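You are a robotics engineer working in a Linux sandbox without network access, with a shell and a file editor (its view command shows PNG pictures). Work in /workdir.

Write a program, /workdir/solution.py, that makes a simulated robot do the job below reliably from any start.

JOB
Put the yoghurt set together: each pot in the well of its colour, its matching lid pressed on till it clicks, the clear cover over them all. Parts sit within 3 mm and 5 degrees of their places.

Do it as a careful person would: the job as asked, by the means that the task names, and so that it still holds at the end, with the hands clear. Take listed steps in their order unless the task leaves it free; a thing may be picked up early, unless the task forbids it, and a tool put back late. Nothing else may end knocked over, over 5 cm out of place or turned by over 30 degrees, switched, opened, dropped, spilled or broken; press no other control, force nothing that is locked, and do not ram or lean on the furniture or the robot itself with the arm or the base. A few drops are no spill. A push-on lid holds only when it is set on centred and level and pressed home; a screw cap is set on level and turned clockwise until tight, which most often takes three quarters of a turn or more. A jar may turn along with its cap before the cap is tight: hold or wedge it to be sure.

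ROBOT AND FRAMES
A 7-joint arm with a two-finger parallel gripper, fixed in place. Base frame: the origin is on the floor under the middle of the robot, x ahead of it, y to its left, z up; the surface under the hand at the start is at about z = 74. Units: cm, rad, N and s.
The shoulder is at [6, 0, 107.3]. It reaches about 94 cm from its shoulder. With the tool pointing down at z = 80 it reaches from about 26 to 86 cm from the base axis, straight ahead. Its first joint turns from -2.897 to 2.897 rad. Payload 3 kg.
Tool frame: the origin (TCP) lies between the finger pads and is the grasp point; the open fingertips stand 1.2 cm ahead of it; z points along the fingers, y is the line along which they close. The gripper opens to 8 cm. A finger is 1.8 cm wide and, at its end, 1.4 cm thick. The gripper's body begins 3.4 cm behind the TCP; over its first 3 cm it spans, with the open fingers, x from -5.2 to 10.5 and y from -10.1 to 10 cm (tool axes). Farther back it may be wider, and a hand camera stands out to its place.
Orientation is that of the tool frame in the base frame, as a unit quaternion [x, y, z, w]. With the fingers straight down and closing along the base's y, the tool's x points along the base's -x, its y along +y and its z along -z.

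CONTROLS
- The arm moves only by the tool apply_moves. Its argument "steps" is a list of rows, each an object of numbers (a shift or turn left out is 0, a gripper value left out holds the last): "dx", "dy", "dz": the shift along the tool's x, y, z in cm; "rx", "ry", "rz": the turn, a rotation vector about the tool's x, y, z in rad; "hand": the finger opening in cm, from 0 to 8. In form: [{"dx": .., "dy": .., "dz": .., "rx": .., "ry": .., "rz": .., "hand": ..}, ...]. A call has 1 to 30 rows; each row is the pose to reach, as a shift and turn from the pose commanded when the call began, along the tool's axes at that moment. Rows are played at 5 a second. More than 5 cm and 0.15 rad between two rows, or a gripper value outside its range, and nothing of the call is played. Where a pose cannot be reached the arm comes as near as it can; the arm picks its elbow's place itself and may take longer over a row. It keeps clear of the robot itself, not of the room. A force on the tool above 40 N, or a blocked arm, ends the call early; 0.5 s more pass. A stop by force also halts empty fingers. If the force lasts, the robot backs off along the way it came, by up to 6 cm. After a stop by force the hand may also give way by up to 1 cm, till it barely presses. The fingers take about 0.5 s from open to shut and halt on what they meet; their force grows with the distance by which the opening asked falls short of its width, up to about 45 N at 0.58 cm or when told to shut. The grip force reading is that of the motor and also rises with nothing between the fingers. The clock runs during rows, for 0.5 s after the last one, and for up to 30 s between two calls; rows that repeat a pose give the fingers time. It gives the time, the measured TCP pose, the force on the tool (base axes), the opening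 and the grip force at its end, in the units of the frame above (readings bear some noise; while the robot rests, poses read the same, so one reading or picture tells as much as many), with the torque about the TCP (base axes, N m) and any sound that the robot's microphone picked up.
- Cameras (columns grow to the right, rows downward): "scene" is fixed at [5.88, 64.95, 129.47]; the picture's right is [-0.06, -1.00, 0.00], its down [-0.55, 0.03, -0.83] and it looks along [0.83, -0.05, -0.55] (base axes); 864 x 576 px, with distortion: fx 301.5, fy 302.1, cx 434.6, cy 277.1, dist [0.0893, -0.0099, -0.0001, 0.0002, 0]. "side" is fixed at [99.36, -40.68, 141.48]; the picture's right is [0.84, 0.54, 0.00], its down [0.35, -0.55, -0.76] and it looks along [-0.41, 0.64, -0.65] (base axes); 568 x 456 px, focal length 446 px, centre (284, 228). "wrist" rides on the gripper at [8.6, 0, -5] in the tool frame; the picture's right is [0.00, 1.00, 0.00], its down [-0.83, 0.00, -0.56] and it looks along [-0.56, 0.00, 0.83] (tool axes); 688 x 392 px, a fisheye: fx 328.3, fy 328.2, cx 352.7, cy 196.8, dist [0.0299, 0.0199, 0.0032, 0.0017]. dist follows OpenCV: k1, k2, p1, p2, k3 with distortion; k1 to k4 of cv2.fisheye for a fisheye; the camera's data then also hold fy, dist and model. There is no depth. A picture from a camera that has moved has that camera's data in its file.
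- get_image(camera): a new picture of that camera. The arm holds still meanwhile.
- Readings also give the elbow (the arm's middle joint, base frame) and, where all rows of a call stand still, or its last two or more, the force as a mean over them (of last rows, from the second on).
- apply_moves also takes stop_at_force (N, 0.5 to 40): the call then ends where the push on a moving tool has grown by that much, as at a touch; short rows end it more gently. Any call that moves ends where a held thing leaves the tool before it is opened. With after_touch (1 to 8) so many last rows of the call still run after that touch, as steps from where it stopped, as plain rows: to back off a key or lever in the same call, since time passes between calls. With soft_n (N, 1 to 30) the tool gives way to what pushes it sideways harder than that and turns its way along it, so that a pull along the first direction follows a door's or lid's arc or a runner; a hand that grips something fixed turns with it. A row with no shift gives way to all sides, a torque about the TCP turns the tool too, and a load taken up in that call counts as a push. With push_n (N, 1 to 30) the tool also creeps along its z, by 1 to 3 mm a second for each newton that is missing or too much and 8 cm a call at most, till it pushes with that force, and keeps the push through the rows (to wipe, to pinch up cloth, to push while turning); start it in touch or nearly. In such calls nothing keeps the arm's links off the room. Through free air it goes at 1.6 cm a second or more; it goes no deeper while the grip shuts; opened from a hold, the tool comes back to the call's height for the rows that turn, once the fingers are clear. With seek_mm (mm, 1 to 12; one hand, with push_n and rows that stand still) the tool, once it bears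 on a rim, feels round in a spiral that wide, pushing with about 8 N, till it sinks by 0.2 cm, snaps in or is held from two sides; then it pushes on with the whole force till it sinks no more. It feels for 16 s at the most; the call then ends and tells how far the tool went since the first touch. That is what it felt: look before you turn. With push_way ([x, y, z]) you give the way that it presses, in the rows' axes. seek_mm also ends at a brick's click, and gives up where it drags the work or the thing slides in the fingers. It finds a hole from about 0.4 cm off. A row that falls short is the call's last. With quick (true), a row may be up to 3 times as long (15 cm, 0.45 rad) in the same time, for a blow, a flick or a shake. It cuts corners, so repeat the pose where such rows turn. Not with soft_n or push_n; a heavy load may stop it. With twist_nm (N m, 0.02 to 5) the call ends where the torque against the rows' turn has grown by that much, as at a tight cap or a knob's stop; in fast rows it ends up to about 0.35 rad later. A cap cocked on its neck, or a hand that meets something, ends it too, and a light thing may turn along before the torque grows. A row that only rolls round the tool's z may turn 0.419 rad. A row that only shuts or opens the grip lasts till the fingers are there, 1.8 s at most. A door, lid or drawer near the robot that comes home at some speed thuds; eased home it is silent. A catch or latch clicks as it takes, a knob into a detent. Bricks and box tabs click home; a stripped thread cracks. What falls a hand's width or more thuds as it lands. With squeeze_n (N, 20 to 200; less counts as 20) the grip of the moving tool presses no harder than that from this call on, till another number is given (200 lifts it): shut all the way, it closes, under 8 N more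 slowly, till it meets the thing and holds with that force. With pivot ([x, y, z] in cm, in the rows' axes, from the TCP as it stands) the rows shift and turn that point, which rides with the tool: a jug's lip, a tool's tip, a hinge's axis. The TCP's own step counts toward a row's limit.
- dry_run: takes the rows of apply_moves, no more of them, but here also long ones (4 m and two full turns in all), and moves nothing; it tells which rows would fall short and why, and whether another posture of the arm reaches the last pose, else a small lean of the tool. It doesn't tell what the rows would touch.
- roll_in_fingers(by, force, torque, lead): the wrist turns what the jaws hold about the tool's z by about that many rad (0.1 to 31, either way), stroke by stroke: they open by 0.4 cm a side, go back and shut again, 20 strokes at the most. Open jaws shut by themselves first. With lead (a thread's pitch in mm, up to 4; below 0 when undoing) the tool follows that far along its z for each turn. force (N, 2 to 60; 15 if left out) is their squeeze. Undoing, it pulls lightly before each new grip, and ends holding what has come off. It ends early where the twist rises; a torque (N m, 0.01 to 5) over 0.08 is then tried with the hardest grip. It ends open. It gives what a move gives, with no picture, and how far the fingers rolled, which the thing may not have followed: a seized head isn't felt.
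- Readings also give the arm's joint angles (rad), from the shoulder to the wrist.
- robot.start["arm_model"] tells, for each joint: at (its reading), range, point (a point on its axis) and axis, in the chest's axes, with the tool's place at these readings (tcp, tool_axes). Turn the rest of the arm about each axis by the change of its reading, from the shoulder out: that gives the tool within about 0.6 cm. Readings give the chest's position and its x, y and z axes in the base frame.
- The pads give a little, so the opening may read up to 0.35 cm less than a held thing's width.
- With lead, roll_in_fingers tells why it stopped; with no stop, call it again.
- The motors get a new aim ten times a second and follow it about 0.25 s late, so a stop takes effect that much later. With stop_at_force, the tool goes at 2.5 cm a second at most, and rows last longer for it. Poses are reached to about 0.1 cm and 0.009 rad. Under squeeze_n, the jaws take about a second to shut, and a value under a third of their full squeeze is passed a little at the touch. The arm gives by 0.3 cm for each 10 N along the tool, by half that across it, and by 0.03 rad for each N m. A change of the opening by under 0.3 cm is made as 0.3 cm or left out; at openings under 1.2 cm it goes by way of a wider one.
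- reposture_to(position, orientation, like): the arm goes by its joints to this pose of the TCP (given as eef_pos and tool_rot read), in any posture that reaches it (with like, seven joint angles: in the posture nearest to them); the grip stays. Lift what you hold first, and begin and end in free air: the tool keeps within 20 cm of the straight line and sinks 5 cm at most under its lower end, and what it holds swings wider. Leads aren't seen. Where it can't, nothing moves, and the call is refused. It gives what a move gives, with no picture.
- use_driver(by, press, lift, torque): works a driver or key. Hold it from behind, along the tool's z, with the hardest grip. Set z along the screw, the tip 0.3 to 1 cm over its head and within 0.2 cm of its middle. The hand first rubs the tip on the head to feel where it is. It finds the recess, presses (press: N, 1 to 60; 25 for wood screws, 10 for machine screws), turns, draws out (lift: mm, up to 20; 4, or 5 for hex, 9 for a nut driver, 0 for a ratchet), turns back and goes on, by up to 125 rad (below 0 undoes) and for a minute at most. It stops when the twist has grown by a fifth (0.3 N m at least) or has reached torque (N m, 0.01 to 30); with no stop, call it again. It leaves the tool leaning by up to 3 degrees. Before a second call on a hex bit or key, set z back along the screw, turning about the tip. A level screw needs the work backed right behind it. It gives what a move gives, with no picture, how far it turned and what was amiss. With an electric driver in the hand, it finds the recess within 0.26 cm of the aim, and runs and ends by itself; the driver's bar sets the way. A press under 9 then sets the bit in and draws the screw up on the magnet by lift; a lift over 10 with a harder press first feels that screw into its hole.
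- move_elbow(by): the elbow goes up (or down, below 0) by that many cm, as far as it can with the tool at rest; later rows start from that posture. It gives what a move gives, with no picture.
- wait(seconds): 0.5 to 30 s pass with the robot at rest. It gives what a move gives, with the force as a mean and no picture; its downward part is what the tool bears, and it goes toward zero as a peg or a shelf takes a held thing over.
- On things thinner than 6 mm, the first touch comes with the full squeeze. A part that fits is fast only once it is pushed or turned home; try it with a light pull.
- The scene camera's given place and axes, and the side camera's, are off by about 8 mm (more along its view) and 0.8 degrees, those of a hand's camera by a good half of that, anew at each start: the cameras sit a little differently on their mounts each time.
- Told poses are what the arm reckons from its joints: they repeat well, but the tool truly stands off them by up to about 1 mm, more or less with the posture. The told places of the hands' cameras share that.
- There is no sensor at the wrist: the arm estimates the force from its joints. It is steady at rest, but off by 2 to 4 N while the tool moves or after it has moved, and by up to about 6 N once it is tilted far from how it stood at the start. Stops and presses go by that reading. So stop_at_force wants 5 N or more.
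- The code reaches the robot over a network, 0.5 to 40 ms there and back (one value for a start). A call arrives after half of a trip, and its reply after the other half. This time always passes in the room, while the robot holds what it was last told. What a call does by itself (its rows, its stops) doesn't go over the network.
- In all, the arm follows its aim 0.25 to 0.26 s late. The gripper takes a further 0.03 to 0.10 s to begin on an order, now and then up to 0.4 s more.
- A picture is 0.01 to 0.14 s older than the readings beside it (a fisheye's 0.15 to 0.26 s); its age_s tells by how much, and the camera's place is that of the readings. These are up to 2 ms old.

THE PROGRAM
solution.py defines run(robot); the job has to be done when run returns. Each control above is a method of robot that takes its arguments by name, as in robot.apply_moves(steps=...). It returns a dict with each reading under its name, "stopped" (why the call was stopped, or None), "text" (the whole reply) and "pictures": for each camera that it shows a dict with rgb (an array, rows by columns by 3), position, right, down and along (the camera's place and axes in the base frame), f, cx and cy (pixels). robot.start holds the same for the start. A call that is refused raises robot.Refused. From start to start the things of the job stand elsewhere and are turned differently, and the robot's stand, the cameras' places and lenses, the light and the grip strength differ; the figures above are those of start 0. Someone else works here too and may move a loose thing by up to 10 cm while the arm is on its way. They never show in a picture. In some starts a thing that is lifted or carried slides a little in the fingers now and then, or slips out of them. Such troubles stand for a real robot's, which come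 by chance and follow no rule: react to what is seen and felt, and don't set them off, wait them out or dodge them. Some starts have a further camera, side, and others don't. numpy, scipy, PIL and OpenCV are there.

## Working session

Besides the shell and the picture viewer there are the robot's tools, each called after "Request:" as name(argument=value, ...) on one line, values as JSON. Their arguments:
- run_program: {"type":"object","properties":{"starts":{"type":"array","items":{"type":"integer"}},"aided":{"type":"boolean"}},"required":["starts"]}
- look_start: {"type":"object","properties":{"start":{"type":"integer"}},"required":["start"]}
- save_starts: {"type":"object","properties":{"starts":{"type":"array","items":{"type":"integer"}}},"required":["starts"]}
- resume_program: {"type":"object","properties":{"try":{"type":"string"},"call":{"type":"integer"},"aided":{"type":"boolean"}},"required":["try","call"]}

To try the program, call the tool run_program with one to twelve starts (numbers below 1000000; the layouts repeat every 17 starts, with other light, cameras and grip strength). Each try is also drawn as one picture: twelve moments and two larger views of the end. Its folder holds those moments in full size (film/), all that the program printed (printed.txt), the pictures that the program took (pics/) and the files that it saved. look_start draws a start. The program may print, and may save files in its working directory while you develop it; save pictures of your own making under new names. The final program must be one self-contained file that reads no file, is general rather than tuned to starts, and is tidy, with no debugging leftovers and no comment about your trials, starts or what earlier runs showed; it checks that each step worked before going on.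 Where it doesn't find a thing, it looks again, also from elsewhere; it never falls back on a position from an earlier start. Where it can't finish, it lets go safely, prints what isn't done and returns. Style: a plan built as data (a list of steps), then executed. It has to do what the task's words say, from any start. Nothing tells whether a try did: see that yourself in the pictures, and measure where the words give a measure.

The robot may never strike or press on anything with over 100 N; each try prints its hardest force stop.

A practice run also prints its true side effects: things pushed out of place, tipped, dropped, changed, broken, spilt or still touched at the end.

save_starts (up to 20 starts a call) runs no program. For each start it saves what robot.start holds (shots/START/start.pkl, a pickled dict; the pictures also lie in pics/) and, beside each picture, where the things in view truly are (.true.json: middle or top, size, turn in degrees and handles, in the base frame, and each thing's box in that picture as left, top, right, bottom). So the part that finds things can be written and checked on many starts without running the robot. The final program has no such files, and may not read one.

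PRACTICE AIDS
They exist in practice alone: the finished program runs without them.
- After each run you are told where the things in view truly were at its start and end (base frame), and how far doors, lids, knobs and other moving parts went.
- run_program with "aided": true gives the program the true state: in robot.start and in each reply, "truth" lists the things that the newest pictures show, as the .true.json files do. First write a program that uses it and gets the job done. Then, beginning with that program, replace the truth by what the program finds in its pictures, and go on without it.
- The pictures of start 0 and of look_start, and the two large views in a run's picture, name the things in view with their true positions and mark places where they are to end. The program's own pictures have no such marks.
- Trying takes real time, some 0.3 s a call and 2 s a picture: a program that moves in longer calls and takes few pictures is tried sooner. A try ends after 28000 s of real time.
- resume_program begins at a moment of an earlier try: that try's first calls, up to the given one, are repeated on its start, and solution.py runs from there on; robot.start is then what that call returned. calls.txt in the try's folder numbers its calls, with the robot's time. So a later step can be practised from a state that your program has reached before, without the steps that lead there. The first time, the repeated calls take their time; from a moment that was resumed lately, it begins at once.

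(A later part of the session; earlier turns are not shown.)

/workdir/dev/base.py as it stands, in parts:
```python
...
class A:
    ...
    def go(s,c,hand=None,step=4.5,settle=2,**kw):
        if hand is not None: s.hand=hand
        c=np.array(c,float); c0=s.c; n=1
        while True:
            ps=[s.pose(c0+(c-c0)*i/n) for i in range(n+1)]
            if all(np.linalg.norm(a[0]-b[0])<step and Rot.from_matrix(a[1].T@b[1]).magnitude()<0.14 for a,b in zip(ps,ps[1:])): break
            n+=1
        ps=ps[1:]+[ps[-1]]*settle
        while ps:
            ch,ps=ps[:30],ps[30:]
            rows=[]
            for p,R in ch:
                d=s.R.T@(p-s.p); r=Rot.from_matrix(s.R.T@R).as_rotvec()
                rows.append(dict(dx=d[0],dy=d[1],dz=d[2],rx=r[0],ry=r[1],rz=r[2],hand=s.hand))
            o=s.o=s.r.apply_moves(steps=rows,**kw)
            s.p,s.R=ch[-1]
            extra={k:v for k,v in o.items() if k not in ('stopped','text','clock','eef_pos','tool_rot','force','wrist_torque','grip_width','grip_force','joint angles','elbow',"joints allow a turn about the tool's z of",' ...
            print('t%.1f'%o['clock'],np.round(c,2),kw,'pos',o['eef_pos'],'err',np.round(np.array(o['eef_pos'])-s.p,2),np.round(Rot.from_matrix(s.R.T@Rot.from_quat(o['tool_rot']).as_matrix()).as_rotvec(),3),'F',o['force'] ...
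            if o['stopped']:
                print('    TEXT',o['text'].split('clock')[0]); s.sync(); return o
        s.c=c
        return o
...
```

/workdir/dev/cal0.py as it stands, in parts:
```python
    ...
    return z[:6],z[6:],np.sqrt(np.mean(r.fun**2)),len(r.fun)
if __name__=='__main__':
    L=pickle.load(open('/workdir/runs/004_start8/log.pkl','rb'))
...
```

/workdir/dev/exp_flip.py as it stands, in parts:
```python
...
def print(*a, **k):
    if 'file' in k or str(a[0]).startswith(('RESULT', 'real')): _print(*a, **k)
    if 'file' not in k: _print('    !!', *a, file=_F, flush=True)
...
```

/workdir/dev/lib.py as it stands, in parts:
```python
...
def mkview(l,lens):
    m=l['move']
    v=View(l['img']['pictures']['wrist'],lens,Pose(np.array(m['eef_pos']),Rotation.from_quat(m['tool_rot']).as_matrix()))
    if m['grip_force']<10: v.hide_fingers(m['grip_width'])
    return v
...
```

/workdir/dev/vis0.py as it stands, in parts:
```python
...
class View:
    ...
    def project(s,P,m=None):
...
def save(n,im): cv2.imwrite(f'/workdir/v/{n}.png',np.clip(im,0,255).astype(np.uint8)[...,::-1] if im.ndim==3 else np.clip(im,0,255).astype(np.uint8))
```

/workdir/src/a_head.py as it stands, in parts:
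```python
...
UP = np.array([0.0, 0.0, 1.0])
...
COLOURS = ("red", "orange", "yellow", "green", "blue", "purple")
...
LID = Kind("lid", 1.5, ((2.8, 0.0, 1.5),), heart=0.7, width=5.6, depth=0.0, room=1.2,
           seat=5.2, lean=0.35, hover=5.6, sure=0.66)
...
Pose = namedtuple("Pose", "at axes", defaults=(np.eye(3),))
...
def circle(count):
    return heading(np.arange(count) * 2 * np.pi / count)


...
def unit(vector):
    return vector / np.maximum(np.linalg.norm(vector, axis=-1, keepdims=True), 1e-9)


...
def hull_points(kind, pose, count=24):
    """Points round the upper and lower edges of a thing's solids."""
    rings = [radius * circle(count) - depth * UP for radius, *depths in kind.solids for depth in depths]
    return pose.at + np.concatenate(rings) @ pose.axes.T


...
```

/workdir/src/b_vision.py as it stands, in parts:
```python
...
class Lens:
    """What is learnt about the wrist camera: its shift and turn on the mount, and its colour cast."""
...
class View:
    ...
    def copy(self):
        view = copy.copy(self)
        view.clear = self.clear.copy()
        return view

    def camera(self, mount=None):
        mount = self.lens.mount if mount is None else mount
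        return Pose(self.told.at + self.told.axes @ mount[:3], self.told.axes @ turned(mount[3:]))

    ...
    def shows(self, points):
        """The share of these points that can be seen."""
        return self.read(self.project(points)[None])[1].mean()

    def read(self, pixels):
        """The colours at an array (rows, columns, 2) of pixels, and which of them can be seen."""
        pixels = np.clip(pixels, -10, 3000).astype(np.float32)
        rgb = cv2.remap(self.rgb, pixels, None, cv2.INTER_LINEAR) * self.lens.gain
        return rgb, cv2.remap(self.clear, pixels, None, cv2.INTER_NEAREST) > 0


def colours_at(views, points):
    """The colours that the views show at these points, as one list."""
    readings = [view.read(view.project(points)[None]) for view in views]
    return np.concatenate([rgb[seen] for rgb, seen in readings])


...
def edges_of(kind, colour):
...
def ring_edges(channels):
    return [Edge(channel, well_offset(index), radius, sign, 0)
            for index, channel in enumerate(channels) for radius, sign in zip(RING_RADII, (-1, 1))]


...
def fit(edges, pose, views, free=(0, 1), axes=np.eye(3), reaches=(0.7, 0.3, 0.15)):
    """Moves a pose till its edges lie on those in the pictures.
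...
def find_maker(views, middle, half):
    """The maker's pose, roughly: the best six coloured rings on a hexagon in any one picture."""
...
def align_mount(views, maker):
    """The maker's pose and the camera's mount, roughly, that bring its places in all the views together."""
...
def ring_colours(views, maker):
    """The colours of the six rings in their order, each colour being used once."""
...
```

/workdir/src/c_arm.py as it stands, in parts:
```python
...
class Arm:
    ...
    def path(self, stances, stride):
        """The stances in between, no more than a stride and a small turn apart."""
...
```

Request:
run_program(starts=[64,65,67,70,71,75], aided=true)

```text
start 64: the program ran to its end; ended at 604 s after 316 calls; force stops 0; side effects: none; picture: runs/016_start64/film.png
truly, at the start (base frame, cm): yoghurt maker middle [71.8, 16.5, 76.7], turned -50.0 degrees; red stoneware pot middle [45.7, 36.2, 77.5], turned -77.0 degrees; orange stoneware pot middle [55.3, 41.2, 77.5], turned -175.0 degrees; yellow stoneware pot middle [55.0, 29.7, 77.5], turned 110.0 degrees; green stoneware pot middle [29.3, 37.4, 77.5], turned 7.0 degrees; blue stoneware pot middle [67.1, 59.0, 77.5], turned 13.0 degrees; purple stoneware pot middle [59.6, 65.3, 77.5], turned -132.0 degrees; clear dome cover middle [91.9, -11.4, 78.9], turned 127.0 degrees; red pot lid middle [52.2, 8.9, 74.7], turned 12.0 degrees; orange pot lid middle [62.6, 46.5, 74.7], turned -96.0 degrees; yellow pot lid middle [37.6, 47.6, 74.7], turned -17.0 degrees; green pot lid middle [75.4, -22.1, 74.7], turned -48.0 degrees; blue pot lid middle [61.2, -4.3, 74.7], turned 172.0 degrees; purple pot lid middle [45.9, 23.9, 74.7], turned -156.0 degrees
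truly, at the end (base frame, cm): yoghurt maker middle [71.8, 16.5, 76.7], turned -50.0 degrees; red stoneware pot middle [64.8, 15.2, 80.8], turned 78.0 degrees; orange stoneware pot middle [69.4, 9.7, 80.8], turned 95.0 degrees; yellow stoneware pot middle [76.6, 11.0, 80.8], turned 118.0 degrees; green stoneware pot middle [78.9, 17.8, 80.8], turned -30.0 degrees; blue stoneware pot middle [74.4, 23.3, 80.8], turned -41.0 degrees; purple stoneware pot middle [67.3, 22.0, 80.8], turned 115.0 degrees; clear dome cover middle [91.9, -11.4, 78.9], turned 127.0 degrees; red pot lid middle [51.0, 6.1, 74.7], turned 147.0 degrees; orange pot lid middle [69.4, 9.7, 84.0], turned -57.0 degrees; yellow pot lid middle [76.6, 11.0, 84.0], turned -18.0 degrees; green pot lid middle [52.4, 31.1, 74.7], turned -5.0 degrees; blue pot lid middle [61.2, -7.2, 74.7], turned -29.0 degrees; purple pot lid middle [43.6, 20.4, 74.7], turned -75.0 degrees; leaflet middle [94.6, 27.6, 87.3], turned -55.0 degrees
RESULT purple lid [(180, 2.0), 'no plan']
RESULT red lid [(180, 2.2), 'no plan']
RESULT blue lid [(180, 2.0), 'no plan']
RESULT yellow lid ['something has been moved']
RESULT green lid [(180, 2.3), 'no plan']
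RESULT orange lid ['something has been moved']
real 1076 s, cpu 36 s, calls 315, pictures 91

start 65: the program ran to its end; ended at 405 s after 202 calls; force stops 0; side effects: none; picture: runs/016_start65/film.png
truly, at the start (base frame, cm): yoghurt maker middle [72.3, 6.0, 76.7], turned -54.0 degrees; red stoneware pot middle [51.5, 5.3, 77.5], turned -111.0 degrees; orange stoneware pot middle [56.0, 54.8, 77.5], turned -130.0 degrees; yellow stoneware pot middle [63.3, 49.5, 77.5], turned -4.0 degrees; green stoneware pot middle [46.1, 16.4, 77.5], turned 87.0 degrees; blue stoneware pot middle [64.8, 35.3, 77.5], turned 109.0 degrees; purple stoneware pot middle [33.6, 37.7, 77.5], turned -158.0 degrees; clear dome cover middle [87.0, -15.3, 78.9], turned -50.0 degrees; red pot lid middle [61.5, -8.5, 74.7], turned -132.0 degrees; orange pot lid middle [38.3, 22.4, 74.7], turned -29.0 degrees; yellow pot lid middle [54.7, 21.5, 74.7], turned 157.0 degrees; green pot lid middle [71.1, -24.4, 74.7], turned -73.0 degrees; blue pot lid middle [63.4, -17.4, 74.7], turned -159.0 degrees; purple pot lid middle [45.4, 30.9, 74.7], turned -27.0 degrees
truly, at the end (base frame, cm): yoghurt maker middle [72.3, 6.0, 76.7], turned -54.0 degrees; red stoneware pot middle [65.2, 5.3, 80.8], turned -112.0 degrees; orange stoneware pot middle [69.4, -0.5, 80.8], turned -178.0 degrees; yellow stoneware pot middle [76.6, 0.1, 80.8], turned 37.0 degrees; green stoneware pot middle [79.6, 6.7, 80.8], turned 70.0 degrees; blue stoneware pot middle [75.4, 12.6, 80.8], turned 25.0 degrees; purple stoneware pot middle [68.1, 11.9, 80.8], turned 106.0 degrees; clear dome cover middle [87.0, -15.3, 78.9], turned -50.0 degrees; red pot lid middle [51.4, -0.2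, 74.7], turned -82.0 degrees; orange pot lid middle [56.1, 36.7, 74.7], turned 92.0 degrees; yellow pot lid middle [41.3, 41.4, 74.7], turned -40.0 degrees; green pot lid middle [66.4, -23.5, 74.7], turned 132.0 degrees; blue pot lid middle [59.0, -11.8, 74.7], turned -123.0 degrees; purple pot lid middle [40.8, 25.4, 74.7], turned 30.0 degrees
RESULT orange lid [(180, 1.9), 'no plan']
RESULT purple lid [(180, 2.2), 'no plan']
RESULT yellow lid [(180, 2.0), 'no plan']
RESULT red lid [(180, 1.0), 'no plan']
RESULT blue lid [(180, 2.0), 'no plan']
RESULT green lid [(180, 2.2), 'no plan']
real 704 s, cpu 24 s, calls 201, pictures 60

start 67: the program ran to its end; ended at 431 s after 219 calls; force stops 0; side effects: none; picture: runs/016_start67/film.png
truly, at the start (base frame, cm): yoghurt maker middle [52.9, 46.7, 76.7], turned 173.0 degrees; red stoneware pot middle [5.8, 45.4, 77.5], turned 36.0 degrees; orange stoneware pot middle [22.3, 34.4, 77.5], turned 142.0 degrees; yellow stoneware pot middle [2.7, 65.5, 77.5], turned -116.0 degrees; green stoneware pot middle [30.4, 57.3, 77.5], turned 100.0 degrees; blue stoneware pot middle [27.7, 47.2, 77.5], turned -83.0 degrees; purple stoneware pot middle [26.9, 76.0, 77.5], turned -49.0 degrees; clear dome cover middle [84.1, 42.3, 78.9], turned -18.0 degrees; red pot lid middle [46.7, 28.7, 74.7], turned 81.0 degrees; orange pot lid middle [15.3, 58.3, 74.7], turned 20.0 degrees; yellow pot lid middle [35.2, 69.8, 74.7], turned -113.0 degrees; green pot lid middle [74.2, 25.7, 74.7], turned -104.0 degrees; blue pot lid middle [55.1, 26.8, 74.7], turned -76.0 degrees; purple pot lid middle [32.9, 33.1, 74.7], turned -105.0 degrees
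truly, at the end (base frame, cm): yoghurt maker middle [52.9, 46.7, 76.7], turned 173.0 degrees; red stoneware pot middle [57.2, 52.5, 80.8], turned -9.0 degrees; orange stoneware pot middle [50.0, 53.3, 80.8], turned 128.0 degrees; yellow stoneware pot middle [45.7, 47.4, 80.8], turned 74.0 degrees; green stoneware pot middle [48.5, 40.9, 80.8], turned 71.0 degrees; blue stoneware pot middle [55.8, 40.1, 80.8], turned -93.0 degrees; purple stoneware pot middle [60.0, 45.8, 80.8], turned -78.0 degrees; clear dome cover middle [84.1, 42.3, 78.9], turned -18.0 degrees; red pot lid middle [57.2, 52.5, 84.0], turned 11.0 degrees; orange pot lid middle [12.9, 54.1, 74.7], turned 30.0 degrees; yellow pot lid middle [32.4, 60.2, 74.7], turned 127.0 degrees; green pot lid middle [46.8, 26.2, 74.7], turned -116.0 degrees; blue pot lid middle [57.1, 24.5, 74.7], turned -80.0 degrees; purple pot lid middle [30.9, 34.7, 74.7], turned -162.0 degrees
RESULT purple lid [(180, 2.2), 'no plan']
RESULT red lid ['something has been moved']
RESULT blue lid [(180, 2.1), 'no plan']
RESULT orange lid [(180, 2.1), 'no plan']
RESULT green lid [(180, 2.1), 'no plan']
RESULT yellow lid [(180, 2.3), 'no plan']
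real 759 s, cpu 23 s, calls 218, pictures 64

start 70: the program ran to its end; ended at 436 s after 221 calls; force stops 0; side effects: none; picture: runs/016_start70/film.png
truly, at the start (base frame, cm): yoghurt maker middle [44.6, 36.6, 76.7], turned -49.0 degrees; red stoneware pot middle [30.7, 62.9, 77.5], turned 8.0 degrees; orange stoneware pot middle [22.5, 72.2, 77.5], turned -29.0 degrees; yellow stoneware pot middle [9.7, 71.5, 77.5], turned 152.0 degrees; green stoneware pot middle [20.0, 82.4, 77.5], turned 171.0 degrees; blue stoneware pot middle [39.7, 59.4, 77.5], turned 131.0 degrees; purple stoneware pot middle [61.7, 43.1, 77.5], turned -13.0 degrees; clear dome cover middle [65.6, 14.4, 78.9], turned -59.0 degrees; red pot lid middle [35.5, 19.9, 74.7], turned 32.0 degrees; orange pot lid middle [16.6, 57.5, 74.7], turned 85.0 degrees; yellow pot lid middle [26.0, 52.8, 74.7], turned -65.0 degrees; green pot lid middle [55.7, -2.9, 74.7], turned -62.0 degrees; blue pot lid middle [47.8, 3.8, 74.7], turned -3.0 degrees; purple pot lid middle [37.1, 71.0, 74.7], turned -174.0 degrees
truly, at the end (base frame, cm): yoghurt maker middle [44.6, 36.6, 76.7], turned -49.0 degrees; red stoneware pot middle [37.6, 35.3, 80.8], turned -12.0 degrees; orange stoneware pot middle [42.2, 29.8, 80.8], turned -113.0 degrees; yellow stoneware pot middle [49.3, 31.2, 80.8], turned 100.0 degrees; green stoneware pot middle [51.7, 37.9, 80.8], turned -165.0 degrees; blue stoneware pot middle [47.1, 43.5, 80.8], turned 117.0 degrees; purple stoneware pot middle [39.8, 42.2, 80.8], turned -17.0 degrees; clear dome cover middle [65.6, 14.4, 78.9], turned -59.0 degrees; red pot lid middle [37.6, 58.3, 74.7], turned 62.0 degrees; orange pot lid middle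 [21.1, 46.6, 74.7], turned 6.0 degrees; yellow pot lid middle [10.1, 70.0, 74.7], turned -64.0 degrees; green pot lid middle [56.5, -4.7, 74.7], turned -123.0 degrees; blue pot lid middle [43.3, 9.7, 74.7], turned 175.0 degrees; purple pot lid middle [39.8, 42.2, 84.0], turned -176.0 degrees; leaflet middle [69.4, 59.0, 87.3], turned -51.0 degrees
RESULT red lid [(180, 0.5), 'no plan']
RESULT blue lid [(180, 2.2), 'no plan']
RESULT green lid [(180, 2.1), 'no plan']
RESULT yellow lid [(180, 2.3), 'no plan']
RESULT orange lid [(180, 0.7), 'no plan']
RESULT purple lid ['the fingers missed the purple lid']
real 765 s, cpu 24 s, calls 220, pictures 63

start 71: the program ran to its end; ended at 402 s after 207 calls; force stops 0; side effects: none; picture: runs/016_start71/film.png
truly, at the start (base frame, cm): yoghurt maker middle [51.2, 9.0, 76.7], turned -89.0 degrees; red stoneware pot middle [27.9, 24.1, 77.5], turned 91.0 degrees; orange stoneware pot middle [61.3, 37.1, 77.5], turned 147.0 degrees; yellow stoneware pot middle [36.0, 55.2, 77.5], turned -91.0 degrees; green stoneware pot middle [44.2, 55.0, 77.5], turned 31.0 degrees; blue stoneware pot middle [52.6, 33.4, 77.5], turned 2.0 degrees; purple stoneware pot middle [38.8, 35.7, 77.5], turned -82.0 degrees; clear dome cover middle [62.7, -18.2, 78.9], turned -156.0 degrees; red pot lid middle [34.5, -5.6, 74.7], turned 173.0 degrees; orange pot lid middle [78.0, 44.3, 74.7], turned 119.0 degrees; yellow pot lid middle [32.0, 8.3, 74.7], turned 81.0 degrees; green pot lid middle [50.8, -40.3, 74.7], turned 68.0 degrees; blue pot lid middle [44.7, -28.5, 74.7], turned -41.0 degrees; purple pot lid middle [38.9, 26.8, 74.7], turned 37.0 degrees
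truly, at the end (base frame, cm): yoghurt maker middle [51.2, 9.0, 76.7], turned -89.0 degrees; red stoneware pot middle [44.9, 12.6, 80.8], turned 61.0 degrees; orange stoneware pot middle [45.1, 5.4, 80.8], turned 98.0 degrees; yellow stoneware pot middle [51.3, 1.9, 80.8], turned -149.0 degrees; green stoneware pot middle [57.6, 5.5, 80.8], turned -82.0 degrees; blue stoneware pot middle [57.5, 12.7, 80.8], turned -31.0 degrees; purple stoneware pot middle [51.1, 16.2, 80.8], turned -110.0 degrees; clear dome cover middle [62.7, -18.2, 78.9], turned -156.0 degrees; red pot lid middle [39.2, -12.6, 74.7], turned -36.0 degrees; orange pot lid middle [78.0, 44.3, 74.7], turned 119.0 degrees; yellow pot lid middle [51.3, 1.9, 84.0], turned 55.0 degrees; green pot lid middle [49.7, -42.9, 74.7], turned -50.0 degrees; blue pot lid middle [42.8, -23.5, 74.7], turned -173.0 degrees; purple pot lid middle [51.1, 16.2, 84.0], turned 53.0 degrees; leaflet middle [84.6, 4.6, 87.3], turned -78.0 degrees
RESULT yellow lid ['no plan']
RESULT red lid [(180, 1.9), 'no plan']
RESULT purple lid ['the arm was held up on its way (None)']
RESULT blue lid [(180, 2.0), 'no plan']
RESULT green lid [(180, 2.1), 'no plan']
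RESULT orange lid ['the arm was held up on its way (None)']
real 717 s, cpu 18 s, calls 206, pictures 53

start 75: the program ran to its end; ended at 442 s after 228 calls; force stops 0; side effects: none; picture: runs/016_start75/film.png
truly, at the start (base frame, cm): yoghurt maker middle [61.0, 37.8, 76.7], turned -28.0 degrees; red stoneware pot middle [25.3, 62.1, 77.5], turned 45.0 degrees; orange stoneware pot middle [38.7, 50.7, 77.5], turned 39.0 degrees; yellow stoneware pot middle [20.0, 47.5, 77.5], turned -101.0 degrees; green stoneware pot middle [32.8, 68.9, 77.5], turned -79.0 degrees; blue stoneware pot middle [37.4, 42.2, 77.5], turned -32.0 degrees; purple stoneware pot middle [26.9, 41.5, 77.5], turned -169.0 degrees; clear dome cover middle [94.6, 18.8, 78.9], turned 134.0 degrees; red pot lid middle [54.1, 17.9, 74.7], turned -28.0 degrees; orange pot lid middle [47.8, 24.4, 74.7], turned -35.0 degrees; yellow pot lid middle [37.8, 31.6, 74.7], turned 51.0 degrees; green pot lid middle [85.0, -1.4, 74.7], turned -147.0 degrees; blue pot lid middle [71.5, 19.1, 74.7], turned -15.0 degrees; purple pot lid middle [51.0, 56.1, 74.7], turned -146.0 degrees
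truly, at the end (base frame, cm): yoghurt maker middle [61.0, 37.8, 76.7], turned -28.0 degrees; red stoneware pot middle [55.0, 33.9, 80.8], turned 88.0 degrees; orange stoneware pot middle [61.3, 30.6, 80.8], turned 11.0 degrees; yellow stoneware pot middle [67.4, 34.3, 80.8], turned -145.0 degrees; green stoneware pot middle [67.2, 41.6, 80.8], turned -114.0 degrees; blue stoneware pot middle [60.9, 45.0, 80.8], turned -46.0 degrees; purple stoneware pot middle [54.7, 41.3, 80.8], turned 168.0 degrees; clear dome cover middle [94.6, 18.8, 78.9], turned 134.0 degrees; red pot lid middle [55.8, 15.2, 74.7], turned -128.0 degrees; orange pot lid middle [38.5, 47.8, 74.7], turned 64.0 degrees; yellow pot lid middle [34.8, 32.9, 74.7], turned 148.0 degrees; green pot lid middle [76.0, 3.5, 74.7], turned -124.0 degrees; blue pot lid middle [66.3, 16.7, 74.7], turned -155.0 degrees; purple pot lid middle [26.0, 45.5, 74.7], turned 82.0 degrees
RESULT yellow lid [(180, 1.8), 'no plan']
RESULT orange lid [(180, 2.2), 'no plan']
RESULT red lid [(180, 1.1), 'no plan']
RESULT blue lid [(180, 1.1), 'no plan']
RESULT purple lid [(180, 1.1), 'no plan']
RESULT green lid [(180, 2.1), 'no plan']
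real 796 s, cpu 28 s, calls 227, pictures 68
```

```bash
cd /workdir && mkdir -p keep && cat > dev/keep.py <<'EOF'
import sys,pickle,glob,cv2,os
for d in sys.argv[1:]:
    L=[l for l in pickle.load(open(d+'/log.pkl','rb')) if l['cam']=='wrist']; files=sorted(glob.glob(d+'/pics/*_wrist.png'),key=lambda f:int(os.path.basename(f).split('_')[0]))[-len(L):]
    for l,f in zip(L,files): l['jpg']=cv2.imencode('.jpg',cv2.imread(f),[cv2.IMWRITE_JPEG_QUALITY,98,cv2.IMWRITE_JPEG_SAMPLING_FACTOR,cv2.IMWRITE_JPEG_SAMPLING_FACTOR_444])[1]
    pickle.dump(L,open('/workdir/keep/'+os.path.basename(d)+'.pkl','wb'))
EOF
python3 dev/keep.py runs/016_* && ls -la keep && cat > dev/data.py <<'EOF'
import pickle,glob,numpy as np,cv2,os
def load(d):
    L=pickle.load(open('/workdir/keep/'+os.path.basename(d).replace('.pkl','')+'.pkl','rb'))
    for l in L: l['img']['pictures']['wrist']['rgb']=cv2.imdecode(l['jpg'],1)[...,::-1].copy()
    return L
survey=None
EOF
cat > dev/t_view.py <<'EOF'
from lib import *
from data import load
import re,os
def setup(d):
    L=load(d); lens=Lens(); f='/workdir/keep/'+os.path.basename(d).replace('.pkl','')+'.lens'
    if not os.path.exists(f):
        V=[mkview(l,lens) for l in L[:12]]
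        mk=find_maker(V[:4],np.array([45,25,79.5]),60); mk,lens.mount=align_mount(V,mk)
        deck=np.median(colours_at(V,mk.at+1.5*circle(8)),0); lens.gain=np.float32(deck.mean()/deck); w=ring_colours(V,mk)
        res=fit(ring_edges(w),mk,V,(0,1,2,5,*range(6,12)),reaches=(1,.6,1,.6,.3,.15))
        pickle.dump((res.mount,lens.gain,tuple(res.pose),w),open(f,'wb'))
    lens.mount,lens.gain,mk,w=pickle.load(open(f,'rb'))
    return L,lens,Pose(*mk),w
EOF
n=$(grep -n 'held up' runs/016_start71/moves.txt | head -1 | cut -d: -f1); sed -n "$((n-9)),$((n+2))p" runs/016_start71/moves.txt | cut -c1-330;  n=$(grep -n 'held up' runs/016_start71/moves.txt | sed -n 2p | cut -d: -f1); sed -n "$((n-6)),$((n+8))p" runs/016_start71/moves.txt | cut -c1-330
```

```text
total 60488
drwxr-xr-x  2 agent agent     4096 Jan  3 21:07 .
drwxr-xr-x 11 agent agent     4096 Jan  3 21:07 ..
-rw-r--r--  1 agent agent 14240970 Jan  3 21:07 016_start64.pkl
-rw-r--r--  1 agent agent  8969919 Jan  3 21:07 016_start65.pkl
-rw-r--r--  1 agent agent  8970010 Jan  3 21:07 016_start67.pkl
-rw-r--r--  1 agent agent 10524443 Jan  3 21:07 016_start70.pkl
-rw-r--r--  1 agent agent  9396425 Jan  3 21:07 016_start71.pkl
-rw-r--r--  1 agent agent  9820629 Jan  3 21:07 016_start75.pkl
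138 picture 39
    TRUE purple pot lid [38.9, 26.8, 74.7] -> [39.4, 27.0, 78.7] tilt 0
    # held purple lid 0.81 126 [0.05, 0.03, -0.13] 0.01
    # grip [0.22, 0.01, 0.16]
139 apply 9 {'stop_at_force': 8.0} t 274.7 [39.19, 26.98, 77.17] F [-0.1, 1.7, -0.3] g 5.47 35.0 q [2.56, -1.47, -1.81, 2.14, -1.31, 1.71, -2.48]   
140 apply 16 {'stop_at_force': 8.0} t 277.7 [39.19, 26.98, 75.82] F [-1.2, 0.4, 1.0] g 5.47 35.1 q [2.57, -1.48, -1.83, 2.13, -1.32, 1.69, -2.49]  stopped in row 13: the force on the tool changed by as much as was asked; the commanded pose now lies on the row's line, as far along as the tool got 
    # touch [-0.01, 0.04, 0.1] [-1.2, 0.4, 1.0] snap
141 apply 3  t 279.0 [39.2, 26.97, 75.81] F [-0.8, 0.4, 0.1] g 6.94 0.1 q [2.58, -1.48, -1.83, 2.12, -1.32, 1.7, -2.49]   
142 apply 4  t 280.3 [41.32, 29.51, 81.98] F [-1.4, 0.5, 1.0] g 6.94 0.1 q [2.64, -1.42, -1.73, 2.04, -1.21, 1.78, -2.52]   
    !! RESULT purple lid ['the arm was held up on its way (None)']
    # take purple lid purple lid 1.58 [42.89, 0.68, 75.47, 2.23, 0.0] [51.22, 16.23, 84.67]
143 move_ 0 {'by': 20} t 281.8 [41.33, 29.57, 81.96] F [-1.6, 0.5, 0.9] g 6.94 0.0 q [2.84, -0.85, -2.06, 2.09, -0.79, 1.34, -2.75]   
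    # turn green lid 1.10 7.00 0.02 [61.25, -0.78, 75.79, 0.0, -0.44]
    !! RESULT green lid [(180, 2.1), 'no plan']
    # turn orange lid 1.95 5.80 1.58 [84.42, 0.55, 75.81, 0.0, -0.5]
199 move_ 0 {'by': 20} t 388.2 [36.55, -27.06, 104.98] F [-0.9, -0.7, 0.1] g 7.01 0.0 q [1.78, 0.48, -2.54, 2.54, 0.31, 1.03, -0.25]   
200 apply 18  t 392.4 [69.87, 1.04, 94.67] F [-0.7, 0.0, 1.1] g 7.01 0.1 q [2.3, -0.49, -2.26, 2.05, -0.68, 0.56, 0.46]   
201 apply 18  t 395.8 [74.8, 42.08, 87.09] F [0.2, -0.4, -0.9] g 7.01 0.1 q [2.86, -1.67, -1.59, 1.37, -1.94, 1.11, 0.61]   
    !! RESULT orange lid ['the arm was held up on its way (None)']
    # take orange lid orange lid 1.24 [84.42, 0.55, 75.72, 3.14, 0.3] [45.03, 5.33, 84.67]
202 move_ 0 {'by': 20} t 396.6 [74.79, 42.04, 87.12] F [-0.2, -1.2, -0.1] g 7.01 0.0 q [2.86, -1.67, -1.59, 1.37, -1.94, 1.11, 0.61]   
203 apply 18  t 400.1 [68.8, 38.34, 87.07] F [-0.7, 0.8, -1.9] g 7.01 0.0 q [2.86, -1.56, -1.6, 1.32, -1.43, 1.44, -0.9]   
204 apply 22  t 400.8 [68.77, 38.37, 87.06] F [-0.7, -0.5, 0.5] g 7.01 0.1 q [2.86, -1.56, -1.6, 1.32, -1.43, 1.45, -0.91]   
    !! seat: the arm was held up on its way (None)
    # take orange lid orange lid 1.24 [84.42, 0.55, 75.72, 3.14, 0.3] [45.03, 5.33, 84.67]
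205 move_ 0 {'by': 20} t 401.6 [68.79, 38.36, 87.07] F [-0.6, -0.5, 0.7] g 7.01 0.1 q [2.86, -1.56, -1.6, 1.32, -1.43, 1.45, -0.91]   
206 apply 19  t 402.4 [68.83, 38.23, 87.09] F [-0.1, -0.8, -0.4] g 7.01 0.0 q [2.86, -1.55, -1.6, 1.32, -1.43, 1.45, -0.91]   
```

```bash
cd /workdir/dev && cat > t_inv.py <<'EOF'
from t_view import *
def samples():
    out=[]
    for d in sorted(glob.glob('/workdir/keep/016*.pkl')):
        L,lens,mk,w=setup(d)
        for i,l in enumerate(L):
            if l['move']['grip_force']>10: continue
            v=mkview(l,lens); T=l['img']['truth']
            for t in T:
                if t['name'].endswith('lid') and t['centre'][2]<75 and t['tilt'] in (0,180):
                    p=Pose(np.array([*t['centre'][:2],mk.at[2]-4.0])); c=t['name'].split()[0]
                    eye=v.camera().at-p.at
                    if v.shows(hull_points(LID,p))<.95 or np.linalg.norm(eye)>48: continue
                    r=fit(edges_of(LID,c),p,[v])
                    if r.share>.6: out.append(dict(d=d[-6:-4],i=i,v=v,c=c,pose=r.pose,inv=t['tilt']==180,dist=np.linalg.norm(eye),ang=np.degrees(np.arccos(unit(eye)[2])),share=r.share))
    return out
def crop(s,n=120):
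    v=s['v']; c=v.project(s['pose'].at-.7*UP); h=3.7*v.focal[0]/s['dist']
    M=np.float32([[n/2/h,0,n/2-c[0]*n/2/h],[0,n/2/h,n/2-c[1]*n/2/h]]); a=cv2.warpAffine(v.rgb,M,(n,n),flags=cv2.INTER_CUBIC).clip(0,255).astype(np.uint8)
    cv2.putText(a,'%s %d %d'%('I' if s['inv'] else 'U',s['dist'],s['ang']),(2,10),0,.35,(255,255,255)); return a
if __name__=='__main__':
    S=samples(); rng=np.random.default_rng(0)
    for inv in (0,1):
        for near in (0,1): x=[s['share'] for s in S if s['inv']==inv and (s['dist']<25)==near]; print(inv,near,len(x),np.percentile(x,[0,10,50,90]))
    rows=[]
    for c in COLOURS:
        row=[]
        for inv,near,n in ((1,1,2),(1,0,4),(0,1,2),(0,0,2)):
            x=[s for s in S if s['c']==c and s['inv']==inv and (s['dist']<25)==near]
            row+=[crop(x[k]) for k in rng.choice(len(x),n,replace=len(x)<n)] if x else [np.zeros((120,120,3))]*n
        rows.append(np.hstack(row))
    save('a',np.vstack(rows))
EOF
python3 t_inv.py
```

```text
0 0 246 [0.605 0.845 0.971 1.   ]
0 1 70 [0.741 0.881 0.962 1.   ]
1 0 173 [0.605 0.658 0.784 0.912]
1 1 4 [0.618 0.647 0.757 0.832]
```

View /workdir/v/a.png

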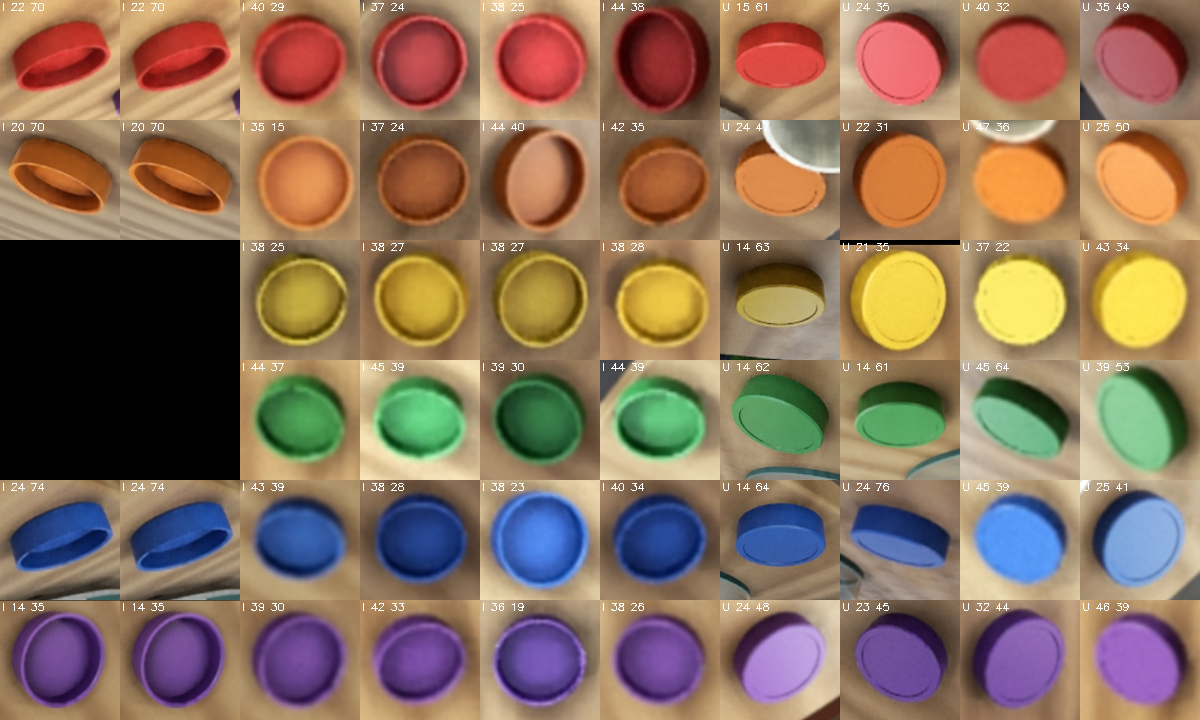

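```bash
cd /workdir && python3 - <<'EOF'
import re,glob,numpy as np
for d in sorted(glob.glob('runs/01[456]_*')):
    Q=np.array([eval(m.group(1)) for m in re.finditer(r' q (\[[^\]]*\])',open(d+'/moves.txt').read())])
    print(d[5:],'q3 max %.2f p90 %.2f'%(abs(Q[:,2]).max(),np.percentile(abs(Q[:,2]),90)),'swing %.2f'%abs(np.sin(Q[:,1])*np.sin(Q[:,2])).max(),'q1',Q[:,0].min(),Q[:,0].max(),'q5 %.2f'%abs(Q[:,4]).max(),'lifts',open(d+'/moves.txt').read().count('move_'))
EOF
grep -E '^1(1[0-9]|2[0-9]|3[0-8]) (apply|move)' runs/016_start71/moves.txt | sed -E 's/ F \[[^]]*\]//; s/stopped.*//' | cut -c1-140 | head -24
cd dev; cat > t_inv2.py <<'EOF'
from t_inv import *
def feat(s,R):
    pts=np.concatenate([r*circle(int(8*r)+4) for r in np.linspace(.4,R,5)])
    lv=np.log(colours_at([s['v']],s['pose'].at+pts).max(1)+10)
    A=np.c_[pts[:,:2],np.ones(len(pts))]
    if len(lv)<len(pts): return [np.nan]*3
    res=lv-A@np.linalg.lstsq(A,lv,rcond=None)[0]
    return np.median(lv)-np.percentile(lv,6),res.std(),lv.std()
S=samples(); inv=np.array([s['inv'] for s in S]); ok=np.array([s['ang']<65 for s in S])
for R in (2.0,2.15,2.3):
    F=np.array([feat(s,R) for s in S])
    for k in range(3): print(R,k,'U',np.nanpercentile(F[~inv&ok,k],[50,90,95,98,100]),'I',np.nanpercentile(F[inv&ok,k],[0,2,10,50]))
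F=np.array([feat(s,2.15)[0] for s in S]); F=np.nan_to_num(F,nan=.12)
u=[i for i in np.argsort(-F) if not inv[i] and ok[i]][:20]; v=[i for i in np.argsort(F) if inv[i] and ok[i]][:10]; print(F[u],F[v])
save('a',np.vstack([np.hstack([crop(S[i],100) for i in r]) for r in (u[:10],u[10:],v)]))
EOF
python3 t_inv2.py
```

```text
014_start39 q3 max 0.88 p90 0.40 swing 0.64 q1 -0.46 1.85 q5 1.29 lifts 14
014_start40 q3 max 0.79 p90 0.39 swing 0.67 q1 -0.08 1.69 q5 0.94 lifts 7
014_start42 q3 max 1.12 p90 0.40 swing 0.51 q1 -0.57 1.56 q5 0.87 lifts 12
014_start43 q3 max 0.70 p90 0.43 swing 0.40 q1 -0.16 1.23 q5 0.65 lifts 6
014_start45 q3 max 0.75 p90 0.45 swing 0.35 q1 -0.56 1.68 q5 0.76 lifts 8
014_start49 q3 max 0.44 p90 0.32 swing 0.42 q1 -0.08 1.22 q5 0.70 lifts 24
014_start51 q3 max 0.74 p90 0.35 swing 0.35 q1 -0.03 1.31 q5 0.86 lifts 11
014_start52 q3 max 0.83 p90 0.52 swing 0.39 q1 -0.53 1.3 q5 1.24 lifts 13
015_start49 q3 max 0.58 p90 0.37 swing 0.49 q1 -0.25 1.5 q5 1.43 lifts 32
015_start53 q3 max 0.54 p90 0.36 swing 0.33 q1 -0.18 1.67 q5 0.48 lifts 8
015_start54 q3 max 0.71 p90 0.42 swing 0.57 q1 -0.69 1.26 q5 1.19 lifts 16
015_start55 q3 max 0.87 p90 0.39 swing 0.57 q1 -0.23 1.68 q5 0.80 lifts 24
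015_start58 q3 max 1.04 p90 0.45 swing 0.75 q1 -0.14 1.26 q5 1.32 lifts 12
015_start60 q3 max 0.62 p90 0.49 swing 0.44 q1 -0.25 1.62 q5 1.36 lifts 11
015_start61 q3 max 1.02 p90 0.36 swing 0.64 q1 -0.55 1.29 q5 1.25 lifts 24
015_start63 q3 max 0.71 p90 0.59 swing 0.49 q1 -0.32 1.72 q5 1.29 lifts 20
016_start64 q3 max 2.67 p90 0.61 swing 0.67 q1 -0.6 2.78 q5 1.61 lifts 24
016_start65 q3 max 1.03 p90 0.60 swing 0.84 q1 -0.63 2.03 q5 1.52 lifts 13
016_start67 q3 max 0.87 p90 0.48 swing 0.48 q1 -0.56 2.0 q5 1.37 lifts 15
016_start70 q3 max 0.90 p90 0.58 swing 0.57 q1 -0.48 2.21 q5 1.63 lifts 18
016_start71 q3 max 2.81 p90 2.53 swing 1.00 q1 0.0 2.86 q5 1.96 lifts 24
016_start75 q3 max 0.96 p90 0.51 swing 0.71 q1 -0.46 1.84 q5 1.74 lifts 20
110 move_ 0 {'by': 20} t 215.4 [34.55, -5.56, 75.81] g 5.5 35.3 q [2.05, -0.35, -2.4, 2.83, 1.0, 0.3, -2.79]   
111 apply 19  t 219.8 [68.51, -13.54, 91.09] g 5.5 34.9 q [2.3, -0.53, -2.5, 1.93, -0.23, 0.7, -0.95]   
112 apply 19  t 224.1 [67.29, -18.45, 90.98] g 5.5 34.7 q [2.1, -1.12, -2.3, 1.23, 0.13, 1.62, 1.03]   
113 apply 19  t 228.4 [40.2, -11.32, 83.3] g 5.5 35.1 q [1.16, -0.9, -2.18, 2.57, 0.65, 0.92, 0.52]   
115 apply 9 {'stop_at_force': 8.0} t 230.7 [40.32, -11.21, 80.63] g 5.5 35.1 q [1.21, -0.97, -2.25, 2.53, 0.62, 0.89, 0.48]   
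116 apply 15 {'stop_at_force': 8.0} t 234.2 [40.33, -11.23, 78.77] g 5.5 34.9 q [1.24, -1.02, -2.29, 2.5, 0.6, 0.87, 0.47]   
117 apply 3  t 235.5 [40.33, -11.23, 78.77] g 7.01 0.0 q [1.24, -1.02, -2.29, 2.5, 0.6, 0.87, 0.47]   
118 apply 4  t 236.8 [36.91, -17.21, 79.65] g 7.01 0.1 q [1.06, -0.95, -2.3, 2.53, 0.67, 0.91, 0.42]   
119 move_ 0 {'by': 20} t 238.3 [36.96, -17.24, 79.61] g 7.01 0.0 q [1.68, -0.65, -2.78, 2.47, 1.08, 1.28, 0.14]   
120 apply 22  t 243.2 [30.95, -16.72, 105.08] g 7.01 0.0 q [1.92, 0.94, -2.56, 2.8, 0.49, 1.24, -0.44]   
122 move_ 0 {'by': 20} t 244.4 [30.98, -16.71, 105.06] g 7.01 0.0 q [2.16, 0.84, -2.77, 2.81, 0.3, 1.16, -0.26]   
123 apply 5  t 246.0 [34.81, -8.48, 104.99] g 7.01 0.1 q [2.15, 0.98, -2.5, 2.79, 0.55, 1.27, -0.48]   
125 move_ 0 {'by': 20} t 247.1 [34.8, -8.5, 104.97] g 7.01 0.1 q [2.44, 0.86, -2.75, 2.82, 0.32, 1.16, -0.28]   
126 apply 4  t 249.3 [35.94, -1.05, 104.99] g 7.01 0.0 q [2.07, 1.26, -2.27, 2.75, 0.82, 1.52, -0.74]   
128 move_ 0 {'by': 20} t 252.7 [35.98, -1.03, 105.01] g 7.01 0.1 q [2.25, 1.09, -2.38, 2.78, 0.68, 1.37, -0.6]   
129 apply 18  t 256.8 [42.04, 14.98, 94.53] g 7.01 0.0 q [2.45, 0.35, -2.14, 2.61, 0.66, 1.0, -2.52]   
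130 apply 18  t 260.9 [40.93, 29.32, 81.9] g 7.01 0.1 q [2.78, -0.92, -2.0, 2.1, -0.85, 1.38, -2.71]   
132 apply 18 {'stop_at_force': 8.0} t 265.1 [38.87, 26.73, 75.82] g 7.01 0.0 q [2.75, -1.03, -2.07, 2.17, -1.01, 1.31, -2.62]   
133 apply 3  t 266.4 [38.87, 26.73, 75.82] g 5.47 35.5 q [2.75, -1.03, -2.07, 2.17, -1.01, 1.31, -2.62]   
134 move_ 0 {'by': 20} t 267.3 [38.87, 26.72, 75.82] g 5.47 35.4 q [2.85, -0.89, -2.18, 2.19, -0.88, 1.19, -2.7]   
135 apply 20  t 269.6 [49.26, 35.16, 84.02] g 5.47 35.4 q [2.86, -1.59, -1.59, 1.64, -1.35, 2.0, -2.62]   
136 move_ 0 {'by': 20} t 270.4 [49.25, 35.16, 84.05] g 5.47 35.2 q [2.86, -1.57, -1.61, 1.65, -1.33, 1.98, -2.62]   
137 apply 7  t 272.4 [39.31, 26.98, 79.72] g 5.47 34.9 q [2.56, -1.45, -1.76, 2.14, -1.26, 1.75, -2.48]   
2.0 0 U [0.023 0.061 0.074 0.131 0.89 ] I [0.131 0.156 0.246 0.376]
2.0 1 U [0.01  0.022 0.029 0.05  0.251] I [0.067 0.078 0.106 0.137]
2.0 2 U [0.012 0.028 0.035 0.082 0.46 ] I [0.07  0.084 0.124 0.173]
2.15 0 U [0.066 0.158 0.186 0.257 0.901] I [0.141 0.228 0.271 0.407]
2.15 1 U [0.024 0.05  0.063 0.081 0.252] I [0.08  0.09  0.122 0.152]
2.15 2 U [0.027 0.058 0.077 0.129 0.456] I [0.084 0.107 0.147 0.189]
2.3 0 U [0.075 0.147 0.178 0.208 0.89 ] I [0.16  0.216 0.26  0.399]
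2.3 1 U [0.025 0.048 0.058 0.093 0.251] I [0.088 0.093 0.126 0.155]
2.3 2 U [0.03  0.055 0.068 0.106 0.456] I [0.09  0.119 0.144 0.192]
[0.901 0.536 0.444 0.357 0.311 0.261 0.256 0.215 0.211 0.205 0.204 0.197 0.188 0.188 0.187 0.185 0.184 0.184 0.18  0.177] [0.141 0.157 0.183 0.228 0.231 0.237 0.24  0.243 0.25  0.252]
```

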